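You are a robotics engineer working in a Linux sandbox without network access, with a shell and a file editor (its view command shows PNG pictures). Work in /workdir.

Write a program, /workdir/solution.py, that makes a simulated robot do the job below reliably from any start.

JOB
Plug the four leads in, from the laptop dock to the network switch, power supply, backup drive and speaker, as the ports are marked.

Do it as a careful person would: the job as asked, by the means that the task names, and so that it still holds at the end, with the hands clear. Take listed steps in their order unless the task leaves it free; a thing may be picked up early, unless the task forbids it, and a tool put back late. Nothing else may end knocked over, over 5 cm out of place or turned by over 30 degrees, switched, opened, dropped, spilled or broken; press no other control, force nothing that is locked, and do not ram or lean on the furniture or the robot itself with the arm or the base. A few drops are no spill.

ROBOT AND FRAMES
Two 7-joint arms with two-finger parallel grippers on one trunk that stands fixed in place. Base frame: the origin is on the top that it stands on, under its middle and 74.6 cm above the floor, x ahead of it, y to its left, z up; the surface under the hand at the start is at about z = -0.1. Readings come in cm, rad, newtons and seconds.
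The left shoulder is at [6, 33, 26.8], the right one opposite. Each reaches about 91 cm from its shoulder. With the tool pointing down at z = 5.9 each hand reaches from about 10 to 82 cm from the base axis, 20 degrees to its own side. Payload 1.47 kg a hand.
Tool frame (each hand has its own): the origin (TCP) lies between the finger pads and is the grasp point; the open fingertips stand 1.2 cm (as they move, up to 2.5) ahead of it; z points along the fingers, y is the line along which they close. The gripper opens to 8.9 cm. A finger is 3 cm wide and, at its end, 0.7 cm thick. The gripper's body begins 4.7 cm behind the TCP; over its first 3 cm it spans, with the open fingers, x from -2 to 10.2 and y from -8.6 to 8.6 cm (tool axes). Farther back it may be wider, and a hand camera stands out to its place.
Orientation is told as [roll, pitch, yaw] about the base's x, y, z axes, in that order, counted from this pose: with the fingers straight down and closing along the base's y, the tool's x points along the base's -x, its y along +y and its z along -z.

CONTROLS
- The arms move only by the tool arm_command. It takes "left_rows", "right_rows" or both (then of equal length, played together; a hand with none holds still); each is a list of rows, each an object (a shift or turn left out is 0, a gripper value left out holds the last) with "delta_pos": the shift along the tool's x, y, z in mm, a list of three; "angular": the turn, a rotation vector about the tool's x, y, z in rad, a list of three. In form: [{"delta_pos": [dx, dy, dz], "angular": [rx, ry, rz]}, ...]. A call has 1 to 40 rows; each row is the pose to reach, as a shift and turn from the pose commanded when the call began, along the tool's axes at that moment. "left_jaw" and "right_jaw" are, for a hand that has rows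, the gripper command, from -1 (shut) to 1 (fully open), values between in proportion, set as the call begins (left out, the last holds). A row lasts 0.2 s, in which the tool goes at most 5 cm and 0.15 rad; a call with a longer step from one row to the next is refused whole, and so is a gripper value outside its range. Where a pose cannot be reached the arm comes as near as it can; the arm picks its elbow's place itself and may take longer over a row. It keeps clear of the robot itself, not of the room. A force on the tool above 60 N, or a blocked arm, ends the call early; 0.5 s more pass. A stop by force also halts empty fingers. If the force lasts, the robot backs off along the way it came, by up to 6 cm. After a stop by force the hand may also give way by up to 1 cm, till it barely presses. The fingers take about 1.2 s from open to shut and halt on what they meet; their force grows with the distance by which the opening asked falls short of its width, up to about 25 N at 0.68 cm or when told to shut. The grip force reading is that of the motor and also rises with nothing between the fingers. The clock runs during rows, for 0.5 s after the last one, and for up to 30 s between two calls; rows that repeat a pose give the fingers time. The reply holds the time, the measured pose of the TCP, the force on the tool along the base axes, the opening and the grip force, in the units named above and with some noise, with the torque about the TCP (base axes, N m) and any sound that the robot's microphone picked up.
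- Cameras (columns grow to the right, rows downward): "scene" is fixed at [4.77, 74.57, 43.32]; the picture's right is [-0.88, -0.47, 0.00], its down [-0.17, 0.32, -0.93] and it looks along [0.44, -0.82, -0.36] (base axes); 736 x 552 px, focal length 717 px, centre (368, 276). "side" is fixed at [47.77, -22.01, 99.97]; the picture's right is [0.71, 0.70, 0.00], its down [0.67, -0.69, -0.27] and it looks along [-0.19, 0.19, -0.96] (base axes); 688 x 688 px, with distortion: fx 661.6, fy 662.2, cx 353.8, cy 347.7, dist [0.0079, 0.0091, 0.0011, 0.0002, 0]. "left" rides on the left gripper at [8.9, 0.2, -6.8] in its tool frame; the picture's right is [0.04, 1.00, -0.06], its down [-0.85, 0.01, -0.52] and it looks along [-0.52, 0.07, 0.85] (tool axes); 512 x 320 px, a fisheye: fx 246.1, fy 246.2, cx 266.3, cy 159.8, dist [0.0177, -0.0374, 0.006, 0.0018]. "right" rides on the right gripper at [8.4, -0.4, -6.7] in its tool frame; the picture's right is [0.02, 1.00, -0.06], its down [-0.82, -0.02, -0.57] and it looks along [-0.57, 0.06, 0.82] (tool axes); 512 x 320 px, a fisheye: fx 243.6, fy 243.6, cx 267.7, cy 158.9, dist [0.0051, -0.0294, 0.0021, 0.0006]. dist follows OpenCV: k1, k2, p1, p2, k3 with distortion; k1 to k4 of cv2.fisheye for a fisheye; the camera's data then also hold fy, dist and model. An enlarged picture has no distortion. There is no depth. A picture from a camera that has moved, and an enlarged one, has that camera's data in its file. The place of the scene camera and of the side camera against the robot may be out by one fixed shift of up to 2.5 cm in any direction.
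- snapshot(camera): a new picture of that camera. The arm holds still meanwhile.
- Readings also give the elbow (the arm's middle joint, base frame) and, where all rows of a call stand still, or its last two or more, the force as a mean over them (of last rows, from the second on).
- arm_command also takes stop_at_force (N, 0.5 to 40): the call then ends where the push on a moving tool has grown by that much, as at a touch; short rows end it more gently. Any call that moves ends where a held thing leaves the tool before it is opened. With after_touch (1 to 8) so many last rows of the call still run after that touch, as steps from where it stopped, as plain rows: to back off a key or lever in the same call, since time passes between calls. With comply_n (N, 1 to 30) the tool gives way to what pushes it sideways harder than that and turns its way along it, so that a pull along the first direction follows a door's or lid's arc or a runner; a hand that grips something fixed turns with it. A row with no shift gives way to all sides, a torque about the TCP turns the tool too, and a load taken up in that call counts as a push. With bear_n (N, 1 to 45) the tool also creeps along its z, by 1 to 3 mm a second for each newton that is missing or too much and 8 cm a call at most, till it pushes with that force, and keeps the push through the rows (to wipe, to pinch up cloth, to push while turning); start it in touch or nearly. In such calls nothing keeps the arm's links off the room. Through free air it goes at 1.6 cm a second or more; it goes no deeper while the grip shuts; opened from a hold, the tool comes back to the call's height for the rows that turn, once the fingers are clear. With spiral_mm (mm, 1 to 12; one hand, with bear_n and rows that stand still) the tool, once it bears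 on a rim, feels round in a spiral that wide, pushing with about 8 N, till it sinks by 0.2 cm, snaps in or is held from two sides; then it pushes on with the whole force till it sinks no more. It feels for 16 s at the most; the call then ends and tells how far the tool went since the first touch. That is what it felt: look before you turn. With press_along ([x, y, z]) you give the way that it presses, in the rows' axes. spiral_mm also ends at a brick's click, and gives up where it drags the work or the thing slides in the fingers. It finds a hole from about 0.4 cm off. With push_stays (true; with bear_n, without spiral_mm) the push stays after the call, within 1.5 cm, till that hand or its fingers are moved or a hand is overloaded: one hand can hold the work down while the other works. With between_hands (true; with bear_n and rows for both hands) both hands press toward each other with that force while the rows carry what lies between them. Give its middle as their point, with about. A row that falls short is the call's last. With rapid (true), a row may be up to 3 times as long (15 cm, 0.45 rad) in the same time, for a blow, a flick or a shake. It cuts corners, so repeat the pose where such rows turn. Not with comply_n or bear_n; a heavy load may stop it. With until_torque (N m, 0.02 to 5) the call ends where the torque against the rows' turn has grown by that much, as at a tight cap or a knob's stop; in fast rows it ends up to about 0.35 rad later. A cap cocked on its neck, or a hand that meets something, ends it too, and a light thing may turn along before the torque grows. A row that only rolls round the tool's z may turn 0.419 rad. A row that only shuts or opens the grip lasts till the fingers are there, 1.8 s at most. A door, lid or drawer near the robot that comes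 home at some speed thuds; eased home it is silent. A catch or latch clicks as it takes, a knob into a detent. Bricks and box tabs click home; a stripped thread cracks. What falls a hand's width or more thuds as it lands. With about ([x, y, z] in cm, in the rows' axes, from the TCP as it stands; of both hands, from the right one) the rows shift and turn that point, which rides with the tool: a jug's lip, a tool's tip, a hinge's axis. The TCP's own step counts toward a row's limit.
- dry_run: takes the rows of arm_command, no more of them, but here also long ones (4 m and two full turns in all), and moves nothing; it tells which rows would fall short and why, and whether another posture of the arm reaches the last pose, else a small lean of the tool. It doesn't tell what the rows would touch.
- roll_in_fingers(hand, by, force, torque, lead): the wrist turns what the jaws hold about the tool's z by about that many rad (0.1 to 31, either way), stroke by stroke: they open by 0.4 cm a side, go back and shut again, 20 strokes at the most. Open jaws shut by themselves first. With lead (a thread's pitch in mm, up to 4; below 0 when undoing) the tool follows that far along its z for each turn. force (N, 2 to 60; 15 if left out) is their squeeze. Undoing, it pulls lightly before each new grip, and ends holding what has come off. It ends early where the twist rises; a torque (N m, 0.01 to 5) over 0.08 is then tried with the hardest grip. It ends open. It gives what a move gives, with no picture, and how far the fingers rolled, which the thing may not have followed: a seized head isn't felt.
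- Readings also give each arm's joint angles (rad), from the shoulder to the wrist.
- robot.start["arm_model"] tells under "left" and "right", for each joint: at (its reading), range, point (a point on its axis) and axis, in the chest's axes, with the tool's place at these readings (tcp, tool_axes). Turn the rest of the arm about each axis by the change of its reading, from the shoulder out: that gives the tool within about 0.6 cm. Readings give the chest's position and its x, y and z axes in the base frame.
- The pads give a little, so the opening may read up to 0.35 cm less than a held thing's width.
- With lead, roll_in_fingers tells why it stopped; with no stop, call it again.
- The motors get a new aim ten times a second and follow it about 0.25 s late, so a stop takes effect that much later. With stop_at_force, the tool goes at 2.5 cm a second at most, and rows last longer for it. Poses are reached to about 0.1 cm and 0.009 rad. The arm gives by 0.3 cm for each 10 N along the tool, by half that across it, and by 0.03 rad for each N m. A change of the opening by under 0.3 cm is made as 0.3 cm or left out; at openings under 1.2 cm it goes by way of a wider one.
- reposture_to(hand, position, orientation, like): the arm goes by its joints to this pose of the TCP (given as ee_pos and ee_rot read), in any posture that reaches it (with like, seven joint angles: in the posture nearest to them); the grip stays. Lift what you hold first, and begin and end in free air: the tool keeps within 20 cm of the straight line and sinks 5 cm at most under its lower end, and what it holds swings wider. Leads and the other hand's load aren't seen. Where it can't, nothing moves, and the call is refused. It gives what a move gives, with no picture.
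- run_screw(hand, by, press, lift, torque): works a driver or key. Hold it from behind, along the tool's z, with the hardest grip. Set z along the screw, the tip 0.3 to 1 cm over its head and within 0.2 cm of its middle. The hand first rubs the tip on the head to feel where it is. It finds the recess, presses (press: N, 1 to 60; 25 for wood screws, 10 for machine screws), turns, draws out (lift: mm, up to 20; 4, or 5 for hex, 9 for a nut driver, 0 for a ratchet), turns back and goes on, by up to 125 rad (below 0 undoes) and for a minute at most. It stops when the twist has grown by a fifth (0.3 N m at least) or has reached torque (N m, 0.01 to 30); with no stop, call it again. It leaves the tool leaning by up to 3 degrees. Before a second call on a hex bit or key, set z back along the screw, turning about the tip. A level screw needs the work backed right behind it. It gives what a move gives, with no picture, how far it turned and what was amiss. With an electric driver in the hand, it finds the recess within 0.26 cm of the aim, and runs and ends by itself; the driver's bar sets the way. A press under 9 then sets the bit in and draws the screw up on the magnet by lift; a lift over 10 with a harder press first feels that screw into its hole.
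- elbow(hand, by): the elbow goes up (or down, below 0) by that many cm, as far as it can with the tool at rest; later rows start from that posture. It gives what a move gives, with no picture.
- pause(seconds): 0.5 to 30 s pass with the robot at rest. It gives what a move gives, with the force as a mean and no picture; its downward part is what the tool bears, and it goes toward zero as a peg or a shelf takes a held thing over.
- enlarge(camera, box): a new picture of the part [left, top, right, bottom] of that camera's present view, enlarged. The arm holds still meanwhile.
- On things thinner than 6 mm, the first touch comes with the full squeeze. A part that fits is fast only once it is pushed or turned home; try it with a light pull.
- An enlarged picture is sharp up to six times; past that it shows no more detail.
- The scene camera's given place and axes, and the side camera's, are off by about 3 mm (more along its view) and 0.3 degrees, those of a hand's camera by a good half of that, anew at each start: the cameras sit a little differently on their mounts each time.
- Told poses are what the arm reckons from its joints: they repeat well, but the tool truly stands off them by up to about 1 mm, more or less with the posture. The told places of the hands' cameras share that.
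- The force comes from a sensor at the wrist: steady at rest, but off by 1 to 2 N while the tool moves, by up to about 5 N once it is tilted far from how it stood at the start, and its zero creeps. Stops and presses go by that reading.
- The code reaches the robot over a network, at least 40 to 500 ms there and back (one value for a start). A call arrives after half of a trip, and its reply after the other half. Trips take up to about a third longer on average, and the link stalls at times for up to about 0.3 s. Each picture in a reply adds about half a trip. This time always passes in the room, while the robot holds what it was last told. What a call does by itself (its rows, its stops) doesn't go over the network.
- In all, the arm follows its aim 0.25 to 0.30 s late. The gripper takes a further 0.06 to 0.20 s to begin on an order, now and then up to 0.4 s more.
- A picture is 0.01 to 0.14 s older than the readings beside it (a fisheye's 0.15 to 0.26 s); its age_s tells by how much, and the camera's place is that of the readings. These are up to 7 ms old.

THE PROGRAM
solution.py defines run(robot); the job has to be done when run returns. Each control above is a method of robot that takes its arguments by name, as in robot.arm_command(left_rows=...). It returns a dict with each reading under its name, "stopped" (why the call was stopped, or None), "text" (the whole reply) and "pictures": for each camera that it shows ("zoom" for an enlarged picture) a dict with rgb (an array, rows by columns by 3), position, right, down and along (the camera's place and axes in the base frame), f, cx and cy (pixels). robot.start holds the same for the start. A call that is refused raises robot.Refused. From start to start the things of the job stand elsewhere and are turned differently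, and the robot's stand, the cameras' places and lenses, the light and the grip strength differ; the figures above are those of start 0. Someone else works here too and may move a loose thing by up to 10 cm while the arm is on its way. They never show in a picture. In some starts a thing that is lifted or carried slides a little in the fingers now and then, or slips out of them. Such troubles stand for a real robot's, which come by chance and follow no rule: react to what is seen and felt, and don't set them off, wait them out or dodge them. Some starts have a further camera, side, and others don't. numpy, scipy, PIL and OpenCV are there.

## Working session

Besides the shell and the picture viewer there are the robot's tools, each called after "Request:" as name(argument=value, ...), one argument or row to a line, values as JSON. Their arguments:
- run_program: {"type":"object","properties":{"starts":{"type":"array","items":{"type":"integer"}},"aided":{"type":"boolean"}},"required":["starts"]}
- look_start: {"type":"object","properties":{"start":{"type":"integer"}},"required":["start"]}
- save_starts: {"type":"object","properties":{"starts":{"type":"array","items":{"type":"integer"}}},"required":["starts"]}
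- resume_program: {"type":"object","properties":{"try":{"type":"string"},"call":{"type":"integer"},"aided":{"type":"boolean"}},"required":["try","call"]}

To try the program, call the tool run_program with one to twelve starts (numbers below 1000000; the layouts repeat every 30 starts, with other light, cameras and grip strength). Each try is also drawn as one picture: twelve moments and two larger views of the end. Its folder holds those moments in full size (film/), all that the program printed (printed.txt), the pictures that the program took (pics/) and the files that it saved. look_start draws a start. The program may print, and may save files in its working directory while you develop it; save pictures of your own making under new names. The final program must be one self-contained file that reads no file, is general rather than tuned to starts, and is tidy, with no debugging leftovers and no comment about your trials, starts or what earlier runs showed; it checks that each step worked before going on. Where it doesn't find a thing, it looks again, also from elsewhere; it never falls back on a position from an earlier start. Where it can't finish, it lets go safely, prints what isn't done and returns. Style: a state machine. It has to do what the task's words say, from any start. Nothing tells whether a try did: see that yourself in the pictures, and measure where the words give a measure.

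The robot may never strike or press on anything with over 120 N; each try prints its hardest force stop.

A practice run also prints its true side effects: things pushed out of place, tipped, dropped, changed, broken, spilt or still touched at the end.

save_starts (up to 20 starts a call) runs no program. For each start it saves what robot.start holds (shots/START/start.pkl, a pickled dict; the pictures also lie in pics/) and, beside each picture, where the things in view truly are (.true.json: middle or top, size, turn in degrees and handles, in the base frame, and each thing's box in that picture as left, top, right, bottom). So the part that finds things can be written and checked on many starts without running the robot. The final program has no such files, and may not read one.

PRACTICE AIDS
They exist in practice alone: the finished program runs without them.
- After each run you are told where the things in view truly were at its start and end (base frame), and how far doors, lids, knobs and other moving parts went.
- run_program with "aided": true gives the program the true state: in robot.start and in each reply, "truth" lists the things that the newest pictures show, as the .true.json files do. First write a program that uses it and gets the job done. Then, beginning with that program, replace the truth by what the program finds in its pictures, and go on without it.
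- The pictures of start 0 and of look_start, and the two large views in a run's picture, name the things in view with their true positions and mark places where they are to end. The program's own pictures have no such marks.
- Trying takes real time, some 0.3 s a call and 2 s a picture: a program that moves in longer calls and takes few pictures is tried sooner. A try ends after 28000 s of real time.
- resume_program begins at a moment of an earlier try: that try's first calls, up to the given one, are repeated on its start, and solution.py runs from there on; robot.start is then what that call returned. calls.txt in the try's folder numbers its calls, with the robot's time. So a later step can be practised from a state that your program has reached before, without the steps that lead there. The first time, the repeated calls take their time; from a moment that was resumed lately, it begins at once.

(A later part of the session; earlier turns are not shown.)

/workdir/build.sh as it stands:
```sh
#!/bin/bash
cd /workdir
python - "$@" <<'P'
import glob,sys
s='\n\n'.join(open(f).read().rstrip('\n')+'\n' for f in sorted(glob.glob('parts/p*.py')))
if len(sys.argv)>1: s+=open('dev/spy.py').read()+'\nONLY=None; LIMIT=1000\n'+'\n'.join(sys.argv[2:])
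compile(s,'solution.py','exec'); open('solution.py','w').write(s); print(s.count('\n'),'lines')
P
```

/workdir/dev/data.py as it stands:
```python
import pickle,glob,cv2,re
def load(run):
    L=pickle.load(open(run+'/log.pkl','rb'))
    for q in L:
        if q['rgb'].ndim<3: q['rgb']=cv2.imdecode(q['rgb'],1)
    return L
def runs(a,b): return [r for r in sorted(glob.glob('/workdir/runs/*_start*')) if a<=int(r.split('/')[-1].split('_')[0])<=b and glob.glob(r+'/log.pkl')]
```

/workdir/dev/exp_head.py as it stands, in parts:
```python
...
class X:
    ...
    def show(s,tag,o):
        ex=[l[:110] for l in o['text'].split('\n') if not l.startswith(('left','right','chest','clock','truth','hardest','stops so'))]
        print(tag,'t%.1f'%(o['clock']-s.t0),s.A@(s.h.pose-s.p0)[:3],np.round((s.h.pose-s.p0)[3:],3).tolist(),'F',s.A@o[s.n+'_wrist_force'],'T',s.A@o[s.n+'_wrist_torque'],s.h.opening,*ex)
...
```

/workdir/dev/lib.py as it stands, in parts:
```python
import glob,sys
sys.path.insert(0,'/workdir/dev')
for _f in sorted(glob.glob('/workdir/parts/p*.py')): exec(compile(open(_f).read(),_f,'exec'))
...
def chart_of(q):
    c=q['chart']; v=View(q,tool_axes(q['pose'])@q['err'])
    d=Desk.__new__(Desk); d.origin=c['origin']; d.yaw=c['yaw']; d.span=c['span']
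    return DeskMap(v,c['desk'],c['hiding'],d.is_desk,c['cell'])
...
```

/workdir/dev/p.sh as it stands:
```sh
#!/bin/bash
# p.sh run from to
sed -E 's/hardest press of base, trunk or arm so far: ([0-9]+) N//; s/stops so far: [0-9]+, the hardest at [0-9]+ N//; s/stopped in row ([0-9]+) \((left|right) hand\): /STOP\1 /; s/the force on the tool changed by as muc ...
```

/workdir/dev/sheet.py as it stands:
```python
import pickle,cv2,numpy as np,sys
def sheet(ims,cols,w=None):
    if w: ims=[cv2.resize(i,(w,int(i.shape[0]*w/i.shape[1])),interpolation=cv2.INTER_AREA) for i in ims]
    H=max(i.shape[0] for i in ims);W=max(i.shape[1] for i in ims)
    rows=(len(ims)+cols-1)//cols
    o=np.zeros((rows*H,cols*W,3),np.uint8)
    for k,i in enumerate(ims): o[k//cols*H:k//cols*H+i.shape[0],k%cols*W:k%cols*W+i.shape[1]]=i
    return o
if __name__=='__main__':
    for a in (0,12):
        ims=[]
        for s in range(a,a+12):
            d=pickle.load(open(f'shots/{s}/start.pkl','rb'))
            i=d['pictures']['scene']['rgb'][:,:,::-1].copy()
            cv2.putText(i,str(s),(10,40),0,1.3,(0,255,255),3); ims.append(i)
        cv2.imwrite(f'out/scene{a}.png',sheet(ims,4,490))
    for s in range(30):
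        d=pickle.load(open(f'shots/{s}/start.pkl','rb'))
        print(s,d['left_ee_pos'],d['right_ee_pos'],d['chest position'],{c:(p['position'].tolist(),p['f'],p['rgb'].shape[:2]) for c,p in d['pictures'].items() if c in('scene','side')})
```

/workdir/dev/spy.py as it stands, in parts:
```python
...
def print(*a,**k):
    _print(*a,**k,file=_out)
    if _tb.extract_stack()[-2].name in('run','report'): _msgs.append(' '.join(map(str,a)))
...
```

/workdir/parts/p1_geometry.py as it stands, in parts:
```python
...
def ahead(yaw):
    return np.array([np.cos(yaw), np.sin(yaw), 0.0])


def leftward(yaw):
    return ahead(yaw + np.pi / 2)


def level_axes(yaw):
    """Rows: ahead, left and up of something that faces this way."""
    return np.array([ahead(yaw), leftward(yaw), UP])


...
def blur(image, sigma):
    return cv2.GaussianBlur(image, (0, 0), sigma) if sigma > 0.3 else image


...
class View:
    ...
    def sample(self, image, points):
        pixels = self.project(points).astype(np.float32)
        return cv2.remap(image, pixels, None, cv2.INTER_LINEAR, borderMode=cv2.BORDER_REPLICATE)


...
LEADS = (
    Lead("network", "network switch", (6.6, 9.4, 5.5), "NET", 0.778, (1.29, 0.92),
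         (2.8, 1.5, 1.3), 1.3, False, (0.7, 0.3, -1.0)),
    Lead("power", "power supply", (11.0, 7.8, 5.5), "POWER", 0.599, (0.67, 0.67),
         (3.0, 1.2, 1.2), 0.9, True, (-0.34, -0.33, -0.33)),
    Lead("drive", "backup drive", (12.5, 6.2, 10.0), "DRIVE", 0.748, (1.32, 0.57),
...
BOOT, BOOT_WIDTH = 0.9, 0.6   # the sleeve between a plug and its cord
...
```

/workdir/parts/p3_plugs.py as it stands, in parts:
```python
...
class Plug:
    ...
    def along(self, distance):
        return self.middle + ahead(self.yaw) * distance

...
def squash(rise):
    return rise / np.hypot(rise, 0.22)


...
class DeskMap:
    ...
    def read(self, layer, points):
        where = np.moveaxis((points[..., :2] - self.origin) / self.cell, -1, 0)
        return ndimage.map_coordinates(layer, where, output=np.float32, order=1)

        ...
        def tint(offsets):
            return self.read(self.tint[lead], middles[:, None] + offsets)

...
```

View /workdir/out/show.png

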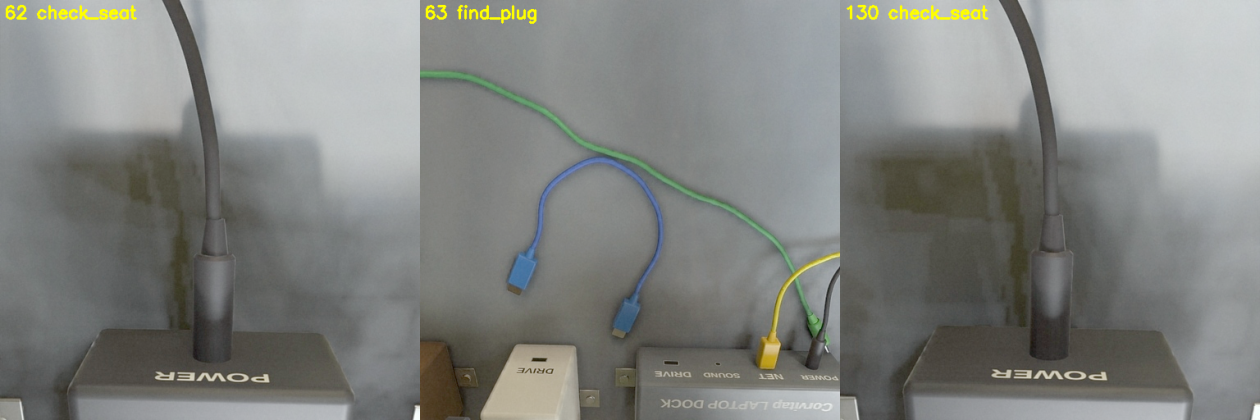

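```bash
cd /workdir && ./build.sh && cat dev/lib.py && cat > dev/seat2.py <<'E'
import sys,glob; sys.path[:0]=['/workdir','/workdir/dev']
from lib import *
def variants(self,home):
    (length, width, _), step = home.lead.body, 0.04
    out, aside = np.meshgrid(np.arange(-1.4, 3.0, step), np.arange(-1.7, 1.7, step), indexing="ij")
    grid = home.along(-length / 2) + np.stack([-out, aside], -1) @ level_axes(home.yaw)[:2]
    drawn = np.float32(abs(aside) < np.interp(out, [-0.02, 0.02, BOOT], [width / 2, 0.36, 0.22]))
    res=[]
    t=self.read(self.tint[home.lead], grid)
    d=squash(5 * np.gradient(blur(drawn, 1.0), axis=1))[10:-35, 10:-10] ** 3
    s=squash(5 * np.gradient(blur(t, 1.0), axis=1))
    _, m, _, (_, row) = cv2.minMaxLoc(cv2.matchTemplate(s, d / abs(d).sum(), cv2.TM_CCORR)); res+=[m,(row-10)*step]
    for gain in (15,30):
        def edge(l):
            g=np.gradient(cv2.GaussianBlur(l,(0,0),.6,sigmaY=1.5),axis=1); return squash(gain*abs(g-blur(g,3)*0))
        s,d=edge(t),edge(drawn*.1)[10:-35,10:-10]
        _, m, _, (_, row) = cv2.minMaxLoc(cv2.matchTemplate(s, d, cv2.TM_CCOEFF_NORMED)); res+=[m,(row-10)*step]
    return res
rows=[]
for f in sorted(glob.glob('/workdir/runs/0[12]*/log.pkl')):
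    for i,q in enumerate(pickle.load(open(f,'rb'))):
        c=q.get('chart')
        if c and c.get('seat'):
            lead=[l for l in LEADS if l.name==c['seat'][0]][0]; m=chart_of(q)
            home=Plug(lead,c['seat'][1]-ahead(c['yaw'])*lead.body[0]/2,c['yaw'],1)
            away=Plug(lead,home.middle+2.2*leftward(c['yaw'])-1.5*ahead(c['yaw']),c['yaw'],1)
            rows.append((f[14:25],i,lead.name[0],np.array(variants(m,home)),np.array(variants(m,away))[::2]))
for k in 'npds':
    A=np.array([r[3] for r in rows if r[2]==k]); B=np.array([r[4] for r in rows if r[2]==k])
    print(k,len(A),np.percentile(A[:,::2],[5,50],axis=0).ravel(),'absent',np.percentile(B,[50,100],axis=0).ravel(), 'diff',np.median(A[:,3]-A[:,1]))
for r in rows:
    if r[3][0]<.6 or r[3][2]<.5 or abs(r[3][1]-r[3][3])>.1: print(*r[:4])
E
python dev/seat2.py
```

```text
1318 lines
import glob,sys
sys.path.insert(0,'/workdir/dev')
for _f in sorted(glob.glob('/workdir/parts/p*.py')): exec(compile(open(_f).read(),_f,'exec'))
import data,time,pickle
from sheet import sheet
np.set_printoptions(precision=2,suppress=True,linewidth=200)
def chart_of(q):
    c=q['chart']; v=View(q,tool_axes(q['pose'])@q['err'])
    d=Desk.__new__(Desk); d.origin=c['origin']; d.yaw=c['yaw']; d.span=c['span']
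    return DeskMap(v,c['desk'],c['hiding'],d.is_desk,c['cell'])
def chart_img(m,plugs=(),size=420):
    a,b=np.meshgrid(np.arange(m.seen.shape[0]),np.arange(m.seen.shape[1]),indexing='ij')
    g=np.stack([m.origin[0]+a*m.cell,m.origin[1]+b*m.cell,a*0+m.level],-1)
    i=np.uint8(255*(m.view.sample(m.view.rgb,g)/255)**.8)[:,:,::-1].copy()
    j=np.zeros_like(i); j[m.seen]=128
    for l,c in zip(LEADS,((0,255,255),(255,255,255),(255,0,0),(0,255,0))): j[m.mask[l]>0]=c
    for p in plugs:
        P=lambda x:tuple(np.int32((x[:2]-m.origin)/m.cell)[::-1].tolist())
        cv2.line(i,P(p.tail),P(p.front),(0,0,255),1); cv2.circle(i,P(p.front),3,(0,0,255),1)
    k=size/max(i.shape); return [cv2.resize(x[::-1,::-1],None,fx=k,fy=k,interpolation=cv2.INTER_AREA) for x in(i,j)]
def R(s): return data.load(glob.glob(f'/workdir/runs/{s}')[0])Traceback (most recent call last):
  File "/workdir/dev/seat2.py", line 24, in <module>
    lead=[l for l in LEADS if l.name==c['seat'][0]][0]; m=chart_of(q)
                                                          ~~~~~~~~^^^
  File "/workdir/dev/lib.py", line 8, in chart_of
    c=q['chart']; v=View(q,tool_axes(q['pose'])@q['err'])
                    ~~~~^^^^^^^^^^^^^^^^^^^^^^^^^^^^^^^^^
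  File "/workdir/parts/p1_geometry.py", line 93, in __init__
    self.grey = self.rgb.mean(2)
                ~~~~~~~~~~~~~^^^
    rcount = _count_reduce_items(arr, axis, keepdims=keepdims, where=where)
    items *= arr.shape[mu.normalize_axis_index(ax, arr.ndim)]
                       ~~~~~~~~~~~~~~~~~~~~~~~^^^^^^^^^^^^^^
numpy.exceptions.AxisError: axis 2 is out of bounds for array of dimension 1
```

```bash
cd /workdir && sed -i "s|enumerate(pickle.load(open(f,'rb')))|enumerate(data.load(f[:-8]))|" dev/seat2.py && python dev/seat2.py 2>&1 | tail -40
```

```text
021_start60 71 n [0.92 0.04 0.47 0.04 0.43 0.04]
021_start60 72 p [0.68 0.   0.29 1.36 0.27 1.36]
021_start60 73 p [ 0.64 -0.08  0.34  1.12  0.32  1.  ]
021_start62 32 p [ 0.63 -0.04  0.23 -0.12  0.21  1.4 ]
021_start62 40 p [ 0.63 -0.04  0.34 -0.04  0.29  0.96]
021_start62 63 s [0.33 1.04 0.26 1.12 0.24 1.04]
021_start62 173 s [0.01 0.04 0.1  0.64 0.1  1.32]
021_start62 174 n [ 0.94 -0.08  0.48 -0.08  0.42 -0.08]
021_start62 175 p [0.72 0.   0.3  0.   0.26 0.  ]
021_start62 176 p [ 0.71 -0.08  0.36 -0.12  0.29 -0.08]
021_start67 35 p [ 0.68 -0.04  0.36 -0.12  0.29 -0.36]
021_start67 41 p [ 0.61  0.    0.43 -0.08  0.37 -0.08]
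021_start67 76 p [ 0.66 -0.08  0.36 -0.16  0.32  1.24]
021_start67 77 p [ 0.59  0.    0.43 -0.12  0.36 -0.08]
021_start72 28 n [ 0.73  0.4   0.47 -0.08  0.41 -0.08]
021_start72 55 p [0.55 0.24 0.23 1.36 0.2  1.36]
021_start72 62 p [0.25 1.4  0.21 0.   0.19 0.  ]
021_start72 129 p [ 0.67 -0.04  0.32  1.4   0.29  1.4 ]
021_start72 130 p [ 0.33  1.4   0.26 -0.04  0.22  0.  ]
021_start72 131 n [ 0.77  0.04  0.45 -0.08  0.39 -0.08]
021_start77 17 n [ 0.92 -0.08  0.5  -0.12  0.42 -0.12]
021_start77 33 n [0.78 0.44 0.43 0.04 0.38 0.04]
021_start77 39 p [0.25 0.36 0.21 1.   0.2  1.  ]
021_start77 45 p [ 0.7  -0.08  0.35  1.36  0.32  1.36]
021_start77 98 n [ 0.92 -0.12  0.49 -0.16  0.42 -0.2 ]
021_start77 99 p [ 0.71 -0.12  0.34  1.4   0.32  1.24]
021_start77 100 p [0.37 0.52 0.28 0.92 0.24 1.  ]
021_start77 101 n [0.8  0.24 0.44 0.   0.4  0.28]
021_start82 155 p [ 0.78  0.    0.38 -0.08  0.33 -0.4 ]
021_start82 177 p [ 0.78  0.    0.43 -0.04  0.38 -0.04]
021_start88 25 n [ 0.81  0.04  0.49 -0.04  0.46 -0.04]
021_start88 31 p [ 0.78 -0.08  0.44 -0.08  0.38 -0.12]
021_start88 36 p [0.77 0.28 0.38 0.28 0.32 0.24]
021_start88 83 p [ 0.8  -0.12  0.4  -0.12  0.34 -0.12]
021_start88 84 p [ 0.78 -0.08  0.42 -0.08  0.36 -0.12]
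021_start89 17 n [ 0.95 -0.08  0.46 -0.08  0.37 -0.08]
021_start89 28 p [ 0.74 -0.08  0.37 -0.08  0.31 -0.08]
021_start89 34 p [ 0.71 -0.04  0.31  0.8   0.29  0.76]
021_start89 102 p [0.84 0.   0.4  0.04 0.32 0.04]
021_start89 103 p [ 0.7  -0.08  0.32  0.64  0.29  0.68]
```

```bash
cd /workdir && cat > dev/seat3.py <<'E'
import sys,glob; sys.path[:0]=['/workdir','/workdir/dev']
from lib import *
P=[]
for f in sorted(glob.glob('/workdir/runs/0[1-9]*/log.pkl')):
    for i,q in enumerate(data.load(f[:-8])):
        c=q.get('chart')
        if c and c.get('seat'):
            lead=[l for l in LEADS if l.name==c['seat'][0]][0]; m=chart_of(q)
            home=Plug(lead,c['seat'][1]-ahead(c['yaw'])*lead.body[0]/2,c['yaw'],1)
            out, aside = np.meshgrid(np.arange(-1.4, 3.0, .04), np.arange(-1.7, 1.7, .04), indexing="ij")
            grid = home.along(-lead.body[0] / 2) + np.stack([-out, aside], -1) @ level_axes(home.yaw)[:2]
            g2=grid+2.2*leftward(c['yaw'])-1.5*ahead(c['yaw'])
            P.append(dict(id=f[14:25].replace('start','')+':%d'%i,lead=lead.name[0],t=m.read(m.tint[lead],grid),t2=m.read(m.tint[lead],g2),rgb=m.view.sample(m.view.rgb,grid),rgb2=m.view.sample(m.view.rgb,g2)))
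pickle.dump(P,open('/workdir/out/seats.pkl','wb'))
E
python dev/seat3.py; python - <<'E'
import pickle,cv2,numpy as np
P={p['id']:p for p in pickle.load(open('/workdir/out/seats.pkl','rb'))}; print(len(P))
ids='72:28 77:33 77:101 72:55 72:62 77:39 77:100 88:36 60:72'.split()
a=np.hstack([np.uint8(255*(P['021_'+i]['rgb']/P['021_'+i]['rgb'].max())**.8)[:,:,::-1] for i in ids])
b=np.hstack([cv2.normalize(P['021_'+i]['t'],None,0,255,cv2.NORM_MINMAX).astype(np.uint8) for i in ids])
cv2.imwrite('/workdir/out/show.png',cv2.resize(np.vstack([a,np.dstack([b]*3)]),None,fx=1.7,fy=1.7))
E
```

```text
345
```

View /workdir/out/show.png

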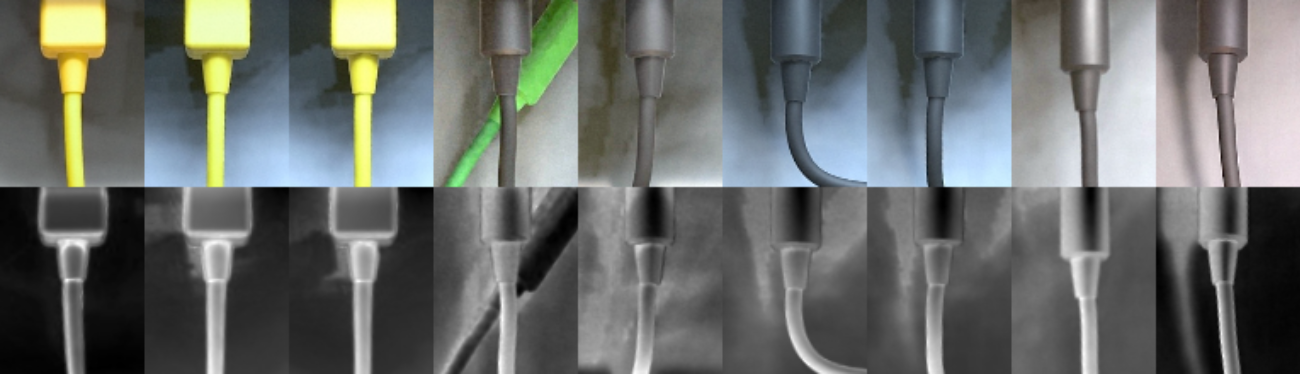

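```bash
cd /workdir && cat > dev/seat4.py <<'E'
import sys; sys.path[:0]=['/workdir','/workdir/dev']
from lib import *
P=pickle.load(open('/workdir/out/seats.pkl','rb')); W=dict(n=1.5,p=1.2,d=1.7,s=1.2)
out, aside = np.meshgrid(np.arange(-1.4, 3.0, .04), np.arange(-1.7, 1.7, .04), indexing="ij")
def old(p):
    drawn = np.float32(abs(aside) < np.interp(out, [-0.02, 0.02, BOOT], [W[p['lead']] / 2, 0.36, 0.22]))
    s,d=(squash(5 * np.gradient(blur(l, 1.0), axis=1)) for l in (p['t'],drawn)); d=d[10:-35,10:-10]**3
    _, m, _, (_, row) = cv2.minMaxLoc(cv2.matchTemplate(s, d / abs(d).sum(), cv2.TM_CCORR)); return m,(row-10)*.04
def edges(im,floor,s1,s2):
    im=np.atleast_3d(blur(im,s1)-blur(im,s2)); g=np.gradient(im,axis=0)+1j*np.gradient(im,axis=1); e=(g**2).mean(2); e=e/(abs(e)+floor**2)
    return np.float32(np.dstack([e.real,e.imag]))
def new(p,key,floor,s1,s2,b1,b2,bl):
    drawn = np.float32(np.clip((np.interp(out, [-0.02, 0.02, bl-.02,bl+.02], [W[p['lead']] / 2, b1, b2,.2])-abs(aside))/.04+.5,0,1))
    d=edges(drawn,.3,s1,s2)[10:-42,10:-10]; s=edges(np.log(p[key]+12),floor,s1,s2)
    _, m, _, (_, row) = cv2.minMaxLoc(cv2.matchTemplate(s, d, cv2.TM_CCOEFF_NORMED)); return m,(row-10)*.04
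O=np.array([old(p) for p in P]); L=np.array([p['lead'] for p in P]); good=(O[:,0]>.55)&(O[:,1]<.1)
for par in [(f,s1,s2,.37,.28,.9) for f in (.005,.01,.02,.04) for s1,s2 in ((.6,1.5),(.8,3))]:
    N=np.array([new(p,'rgb',*par) for p in P]); B=np.array([new(p,'rgb2',*par) for p in P])
    print(par[:3],*[(k,np.percentile(N[good&(L==k),0],[0,50]),np.percentile(N[good&(L==k),1],[0,50,100])) for k in 'npds'],np.percentile(B[:,0],[50,95,100]))
E
python dev/seat4.py | sed 's/array//g; s/  */ /g'
```

```text
(0.005, 0.6, 1.5) ('n', ([0.24, 0.27]), ([-0.12, -0.04, 0.12])) ('p', ([0.19, 0.26]), ([-0.12, -0.04, 0.08])) ('d', ([0.22, 0.28]), ([-0.16, -0.04, 0.08])) ('s', ([0.17, 0.27]), ([-0.12, -0.06, 0.12])) [0.04 0.1 0.14]
(0.005, 0.8, 3) ('n', ([0.25, 0.29]), ([-0.08, -0.04, 0.12])) ('p', ([0.19, 0.26]), ([-0.16, -0.04, 0.04])) ('d', ([0.28, 0.31]), ([-0.16, -0.04, 0.08])) ('s', ([0.23, 0.29]), ([-0.12, -0.04, 0.12])) [0.06 0.13 0.17]
(0.01, 0.6, 1.5) ('n', ([0.28, 0.33]), ([-0.12, -0.04, 0.12])) ('p', ([0.23, 0.32]), ([-0.12, -0.04, 0.08])) ('d', ([0.25, 0.34]), ([-0.16, -0.04, 0.08])) ('s', ([0.2 , 0.34]), ([-0.12, -0.06, 0.12])) [0.04 0.12 0.16]
(0.01, 0.8, 3) ('n', ([0.29, 0.33]), ([-0.08, -0.04, 0.12])) ('p', ([0.23, 0.3 ]), ([-0.16, -0.04, 0.04])) ('d', ([0.32, 0.36]), ([-0.16, -0.04, 0.08])) ('s', ([0.27, 0.36]), ([-0.12, -0.04, 0.12])) [0.06 0.15 0.22]
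(0.02, 0.6, 1.5) ('n', ([0.34, 0.39]), ([-0.16, -0.04, 0.12])) ('p', ([0.28, 0.38]), ([-0.12, -0.04, 0.08])) ('d', ([0.31, 0.4 ]), ([-0.16, -0.04, 0.08])) ('s', ([0.24, 0.41]), ([-0.12, -0.08, 0.12])) [0.04 0.13 0.21]
(0.02, 0.8, 3) ('n', ([0.33, 0.39]), ([-0.08, -0.04, 0.12])) ('p', ([0.27, 0.36]), ([-0.16, -0.08, 0.04])) ('d', ([0.37, 0.43]), ([-0.16, -0.04, 0.08])) ('s', ([0.32, 0.44]), ([-0.12, -0.06, 0.12])) [0.06 0.16 0.26]
(0.04, 0.6, 1.5) ('n', ([0.38, 0.45]), ([-0.12, -0.04, 0.12])) ('p', ([0.33, 0.43]), ([-0.12, -0.04, 0.08])) ('d', ([0.35, 0.44]), ([-0.16, -0.04, 0.08])) ('s', ([0.29, 0.46]), ([-0.16, -0.08, 0.12])) [0.04 0.13 0.24]
(0.04, 0.8, 3) ('n', ([0.38, 0.46]), ([-0.08, -0.04, 0.12])) ('p', ([0.31, 0.43]), ([-0.16, -0.08, 0.04])) ('d', ([0.41, 0.48]), ([-0.16, -0.04, 0.08])) ('s', ([0.36, 0.5 ]), ([-0.16, -0.08, 0.08])) [0.06 0.17 0.29]
```

```bash
cd /workdir && sed -i '/^for par in/,$d' dev/seat4.py && cat >> dev/seat4.py <<'E'
par=(.025,.6,1.5,.37,.28,.9)
for p,o,g in zip(P,O,good):
    if not g: print(p['id'],p['lead'],o,np.array(new(p,'rgb',*par)),end=' | ')
E
python dev/seat4.py | sed 's/  */ /g'
```

```text
011_8/:68 d [0.87 0.16] [0.42 0.16] | 013_0/:92 d [0.86 0.12] [0.4 0.2] | 013_17:71 p [0.48 0.72] [ 0.3 -0.04] | 013_8/:20 n [0.89 0.2 ] [0.4 0.08] | 019_60:25 n [0.92 0.48] [0.45 0.48] | 019_60:31 p [0.76 0.24] [0.42 0.24] | 019_60:36 p [0.67 0.44] [0.45 0.44] | 019_60:37 s [0.02 0.2 ] [0.03 1.56] | 019_60:38 d [0.01 0.6 ] [0.03 1.16] | 019_60:39 d [0.01 0.56] [0.05 0.76] | 019_60:40 s [0.01 1.4 ] [0.04 1.36] | 019_60:42 p [0.72 0.24] [0.44 0.2 ] | 019_60:43 p [0.05 1.4 ] [0.04 0.92] | 019_60:49 p [0.68 0.32] [0.4 0.36] | 019_60:50 s [0.01 0.04] [0.03 1.64] | 019_60:51 d [0.01 0.76] [0.04 0.84] | 019_60:52 d [0.01 0.28] [0.03 0.6 ] | 019_60:53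 s [0.02 1.16] [ 0.04 -0.04] | 019_60:55 p [0.75 0.28] [0.45 0.24] | 019_60:56 p [0.08 1.4 ] [0.04 0.32] | 019_60:62 p [0.69 0.48] [0.44 0.48] | 019_60:63 s [0.02 0.92] [0.04 0.8 ] | 019_60:64 d [0.02 0.28] [0.04 1.24] | 019_60:65 d [0.01 0.44] [ 0.04 -0.28] | 019_60:66 s [0.02 1.36] [0.05 0.8 ] | 019_60:68 p [0.75 0.28] [0.44 0.24] | 019_60:69 s [ 0.01 -0.36] [0.04 0.84] | 019_60:70 d [0.02 0.84] [0.05 0.2 ] | 019_60:71 d [ 0.01 -0.36] [0.04 0.68] | 019_60:72 s [0.02 0.32] [0.04 1.68] | 019_60:74 p [0.14 1.4 ] [0.08 1.68] | 019_60:75 p [0.1 1.4] [0.06 1.56] | 019_60:82 p [0.74 0.24] [0.43 0.24] | 019_60:87 p [0.69 0.4 ] [0.41 0.4 ] | 019_60:88 s [0.02 0.52] [ 0.04 -0.36] | 019_60:89 d [0.02 0.44] [0.05 1.56] | 019_60:90 d [ 0.01 -0.4 ] [0.06 0.48] | 019_60:91 s [0.01 1.4 ] [ 0.04 -0.16] | 019_60:93 p [0.74 0.28] [0.42 0.28] | 019_60:94 p [0.13 1.4 ] [0.08 1.68] | 019_60:100 p [0.68 0.4 ] [0.42 0.4 ] | 019_60:101 s [0.02 1.4 ] [0.05 0.64] | 019_60:102 d [ 0.01 -0.36] [0.03 1.04] | 019_60:103 d [ 0.02 -0.28] [0.03 0.64] | 019_60:104 s [0.02 0.84] [0.05 1. ] | 019_60:106 p [0.76 0.28] [0.44 0.28] | 019_60:107 p [0.08 1.4 ] [0.05 0.4 ] | 019_60:113 p [0.66 0.28] [0.43 0.28] | 019_60:125 d [0.86 0.68] [0.32 0.6 ] | 019_60:126 s [0.02 0.12] [0.04 0.44] | 019_60:127 d [ 0.01 -0.4 ] [0.04 0.88] | 019_60:128 d [0.83 0.64] [0.33 0.68] | 019_60:129 s [ 0.02 -0.4 ] [0.04 1.68] | 019_60:131 p [0.76 0.24] [0.41 0.24] | 019_60:132 p [0.66 0.28] [0.41 0.32] | 019_62:17 n [0.95 0.68] [0.42 0.72] | 019_62:25 n [0.91 0.68] [0.41 0.64] | 019_62:61 s [0.83 0.32] [0.45 0.32] | 019_62:169 s [ 0.01 -0.36] [ 0.03 -0.4 ] | 019_70:36 n [0.9 0.28] [0.43 0.32] | 019_70:80 n [0.9 0.24] [0.42 0.28] | 019_77:32 n [0.79 0.68] [0.39 0.2 ] | 019_77:33 s [0.17 1.2 ] [0.05 1.12] | 019_77:34 d [0.03 0.52] [0.04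 0.84] | 019_77:35 d [0.02 0.08] [0.05 0.56] | 019_77:36 s [0.03 1.4 ] [ 0.12 -0.32] | 019_77:38 p [0.06 0.04] [0.03 0.76] | 019_77:39 p [0.14 0.88] [0.04 1.68] | 019_77:40 n [0.07 1.4 ] [0.07 0.4 ] | 019_77:54 n [0.79 0.6 ] [0.36 0.12] | 019_77:55 s [0.17 0.92] [0.05 1. ] | 019_77:56 d [0.03 0.4 ] [0.04 1.6 ] | 019_77:57 d [0.02 0.44] [0.04 0.04] | 019_77:58 s [0.02 1.4 ] [ 0.12 -0.28] | 019_77:60 p [ 0.07 -0.08] [0.05 1.32] | 019_77:61 p [0.14 0.64] [0.03 1.2 ] | 019_77:62 n [0.1 1.4] [0.06 1.64] | 019_77:76 n [0.78 0.64] [0.37 0.24] | 019_77:77 s [0.16 1.04] [0.06 0.88] | 019_77:78 d [ 0.03 -0.4 ] [ 0.03 -0.32] | 019_77:79 d [0.01 0.84] [0.03 0.28] | 019_77:80 s [0.03 1.4 ] [ 0.14 -0.2 ] | 019_77:82 p [ 0.08 -0.08] [ 0.04 -0.36] | 019_77:83 p [0.04 0.92] [0.03 1.12] | 019_77:84 n [0.11 1.4 ] [0.07 0.4 ] | 019_77:99 n [0.79 0.4 ] [0.36 0.04] | 019_77:100 s [0.17 1.16] [0.06 1.04] | 019_77:101 d [0.05 0.24] [0.03 0.08] | 019_77:102 d [ 0.02 -0.4 ] [0.04 1.44] | 019_77:103 s [0.03 1.4 ] [ 0.14 -0.24] | 019_77:105 p [ 0.06 -0.04] [ 0.03 -0.16] | 019_77:106 p [0.04 1.4 ] [0.04 0.64] | 019_77:107 n [0.09 1.4 ] [0.07 1.4 ] | 019_77:122 n [0.79 0.64] [0.36 0.2 ] | 019_77:123 s [0.17 1.4 ] [0.08 1.68] | 019_77:124 d [ 0.03 -0.4 ] [0.04 1.32] | 019_77:125 d [ 0.02 -0.4 ] [0.04 0.72] | 019_77:126 s [0.02 1.4 ] [ 0.12 -0.36] | 019_77:128 p [0.06 0. ] [ 0.04 -0.28] | 019_77:129 p [0.05 1.4 ] [0.04 0.76] | 019_77:130 n [0.09 1.4 ] [0.06 1.6 ] | 019_77:145 n [0.78 0.48] [0.38 0.12] | 019_77:146 s [0.16 1.04] [0.05 1.08] | 019_77:147 d [0.03 0.36] [0.03 0.8 ] | 019_77:148 d [0.02 1.04] [0.03 0.12] | 019_77:149 s [0.02 1.4 ] [ 0.13 -0.2 ] | 019_77:151 p [ 0.06 -0.04] [ 0.04 -0.36] | 019_77:152 p [0.15 0.8 ] [0.04 0.24] | 019_77:153 n [0.09 1.4 ] [0.07 0.4 ] | 019_77:168 n [0.79 0.48]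 [0.38 0.2 ] | 019_77:169 s [0.17 1.16] [0.06 0.44] | 019_77:170 d [0.03 0.36] [0.03 0.88] | 019_77:171 d [ 0.02 -0.4 ] [0.04 0.52] | 019_77:172 s [0.02 0.12] [ 0.13 -0.32] | 019_77:174 p [ 0.07 -0.4 ] [0.03 0.56] | 019_77:175 p [0.15 0.68] [0.03 1. ] | 019_77:176 n [0.09 1.4 ] [0.07 1.64] | 019_77:191 n [0.79 0.64] [0.35 0.2 ] | 019_77:192 s [0.16 1.2 ] [0.05 1.24] | 019_77:193 d [0.02 0.28] [0.04 0.24] | 019_77:194 d [ 0.02 -0.2 ] [0.04 0.12] | 019_77:195 s [0.01 1.32] [ 0.11 -0.4 ] | 019_77:197 p [0.06 0. ] [ 0.03 -0.24] | 019_77:198 p [0.05 1.32] [0.03 1.12] | 019_77:199 n [0.09 1.4 ] [0.07 0.24] | 019_82:36 n [0.89 0.12] [0.43 0.04] | 019_82:272 s [0.84 0.4 ] [0.43 0.4 ] | 019_82:274 d [0.86 0.16] [0.49 0.16] | 019_82:277 n [0.01 1.4 ] [0.04 0.4 ] | 019_82:278 p [0.07 0.44] [ 0.05 -0.32] | 019_82:280 n [0.91 0.12] [0.44 0.16] | 019_88:17 n [0.93 0.52] [0.41 0.48] | 019_88:83 s [0.01 0.08] [0.04 0.92] | 021_62:63 s [0.33 1.04] [ 0.1 -0.08] | 021_62:70 s [0.85 0.56] [0.43 0.52] | 021_62:173 s [0.01 0.04] [0.05 0.92] | 021_67:65 s [0.83 0.44] [0.38 0.44] | 021_72:28 n [0.73 0.4 ] [ 0.41 -0.04] | 021_72:55 p [0.55 0.24] [ 0.26 -0.08] | 021_72:62 p [0.25 1.4 ] [0.25 0.04] | 021_72:130 p [0.33 1.4 ] [ 0.3 -0.04] | 021_77:33 n [0.78 0.44] [ 0.37 -0.04] | 021_77:39 p [0.25 0.36] [0.34 0.08] | 021_77:72 s [0.84 0.36] [0.32 0.28] | 021_77:100 p [0.37 0.52] [ 0.31 -0.04] | 021_77:101 n [0.8 0.24] [ 0.37 -0.12] | 021_88:17 n [0.92 0.6 ] [0.44 0.56] | 021_88:36 p [0.77 0.28] [0.42 0.28] | 021_88:62 s [0.88 0.72] [0.45 0.68] | 021_88:67 s [0.88 0.76] [0.45 0.72] | 021_88:72 s [0.88 0.72] [0.48 0.72] | 021_89:76 s [0.85 0.4 ] [0.41 0.44] | 
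```

```bash
cd /workdir && cat dev/ed.py && python - <<'E'
import sys; sys.path.insert(0,'dev')
from ed import sub
import inspect
E
dev/p.sh 021_82 | grep -E "^== (free_plug|pick|carry)|^[a-z_]+: " | sed -E 's/== //; s/ call / c/; s/ t [0-9]+//; s/ (laptop dock|network switch)//' | tr '\n' ';' | cut -c1-1800; echo; dev/p.sh 021_62 | grep -E "^== (free_plug|pick|carry)|^[a-z_]+: " | sed -E 's/== //; s/ call / c/; s/ t [0-9]+//; s/ (laptop dock|network switch)//' | tail -16| tr '\n' ';'
```

```text
def sub(f,*pairs):
    f='/workdir/'+f; s=open(f).read()
    for a,b in pairs:
        if isinstance(a,tuple):
            i=s.index(a[0]); j=s.index(a[1],i) if a[1] else len(s); s=s[:i]+b+s[j:]
        else:
            assert a in s,a; s=s.replace(a,b)
    open(f,'w').write(s)
free_plug c45 pic 28 network;pick c68 pic 34 network;carry c74 pic 34 network;free_plug c117 pic 50 network;free_plug: the fingers came down on something;free_plug c158 pic 66 network;free_plug: the network lead caught on the way;free_plug c204 pic 82 network;free_plug: the fingers came down on something;free_plug c245 pic 98 network;free_plug: the network lead caught on the way;free_plug c291 pic 114 network;free_plug: the fingers came down on something;free_plug c331 pic 130 network;free_plug c354 pic 137 power;pick c377 pic 143 power;pick: the fingers came down on something;free_plug c391 pic 148 power;pick c414 pic 155 power;carry c420 pic 155 power;pick c440 pic 161 power power supply;pick: the fingers came down on something;free_plug c454 pic 166 power power supply;free_plug c476 pic 172 power power supply;pick c497 pic 177 power power supply;carry c503 pic 177 power power supply;pick c524 pic 183 drive;carry c530 pic 183 drive;pick c548 pic 188 drive backup drive;carry c554 pic 188 drive backup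 drive;pick c572 pic 193 sound;carry c578 pic 193 sound;

carry c220 pic 63 sound speaker;pick c245 pic 70 sound speaker;carry c251 pic 70 sound speaker;push_home: the sound plug did not go home;pick c293 pic 77 sound speaker;carry c299 pic 77 sound speaker;sight_plug: the sound plug is not where it was seen;sight_plug: the sound plug is not where it was seen;free_plug c419 pic 131 sound;free_plug: the fingers shut to 1.22 cm;free_plug c469 pic 150 sound;free_plug: the sound lead caught on the way;free_plug c539 pic 169 sound;free_plug: the fingers came down on something;free_plug c635 pic 197 sound;free_plug: the sound lead caught on the way;
```

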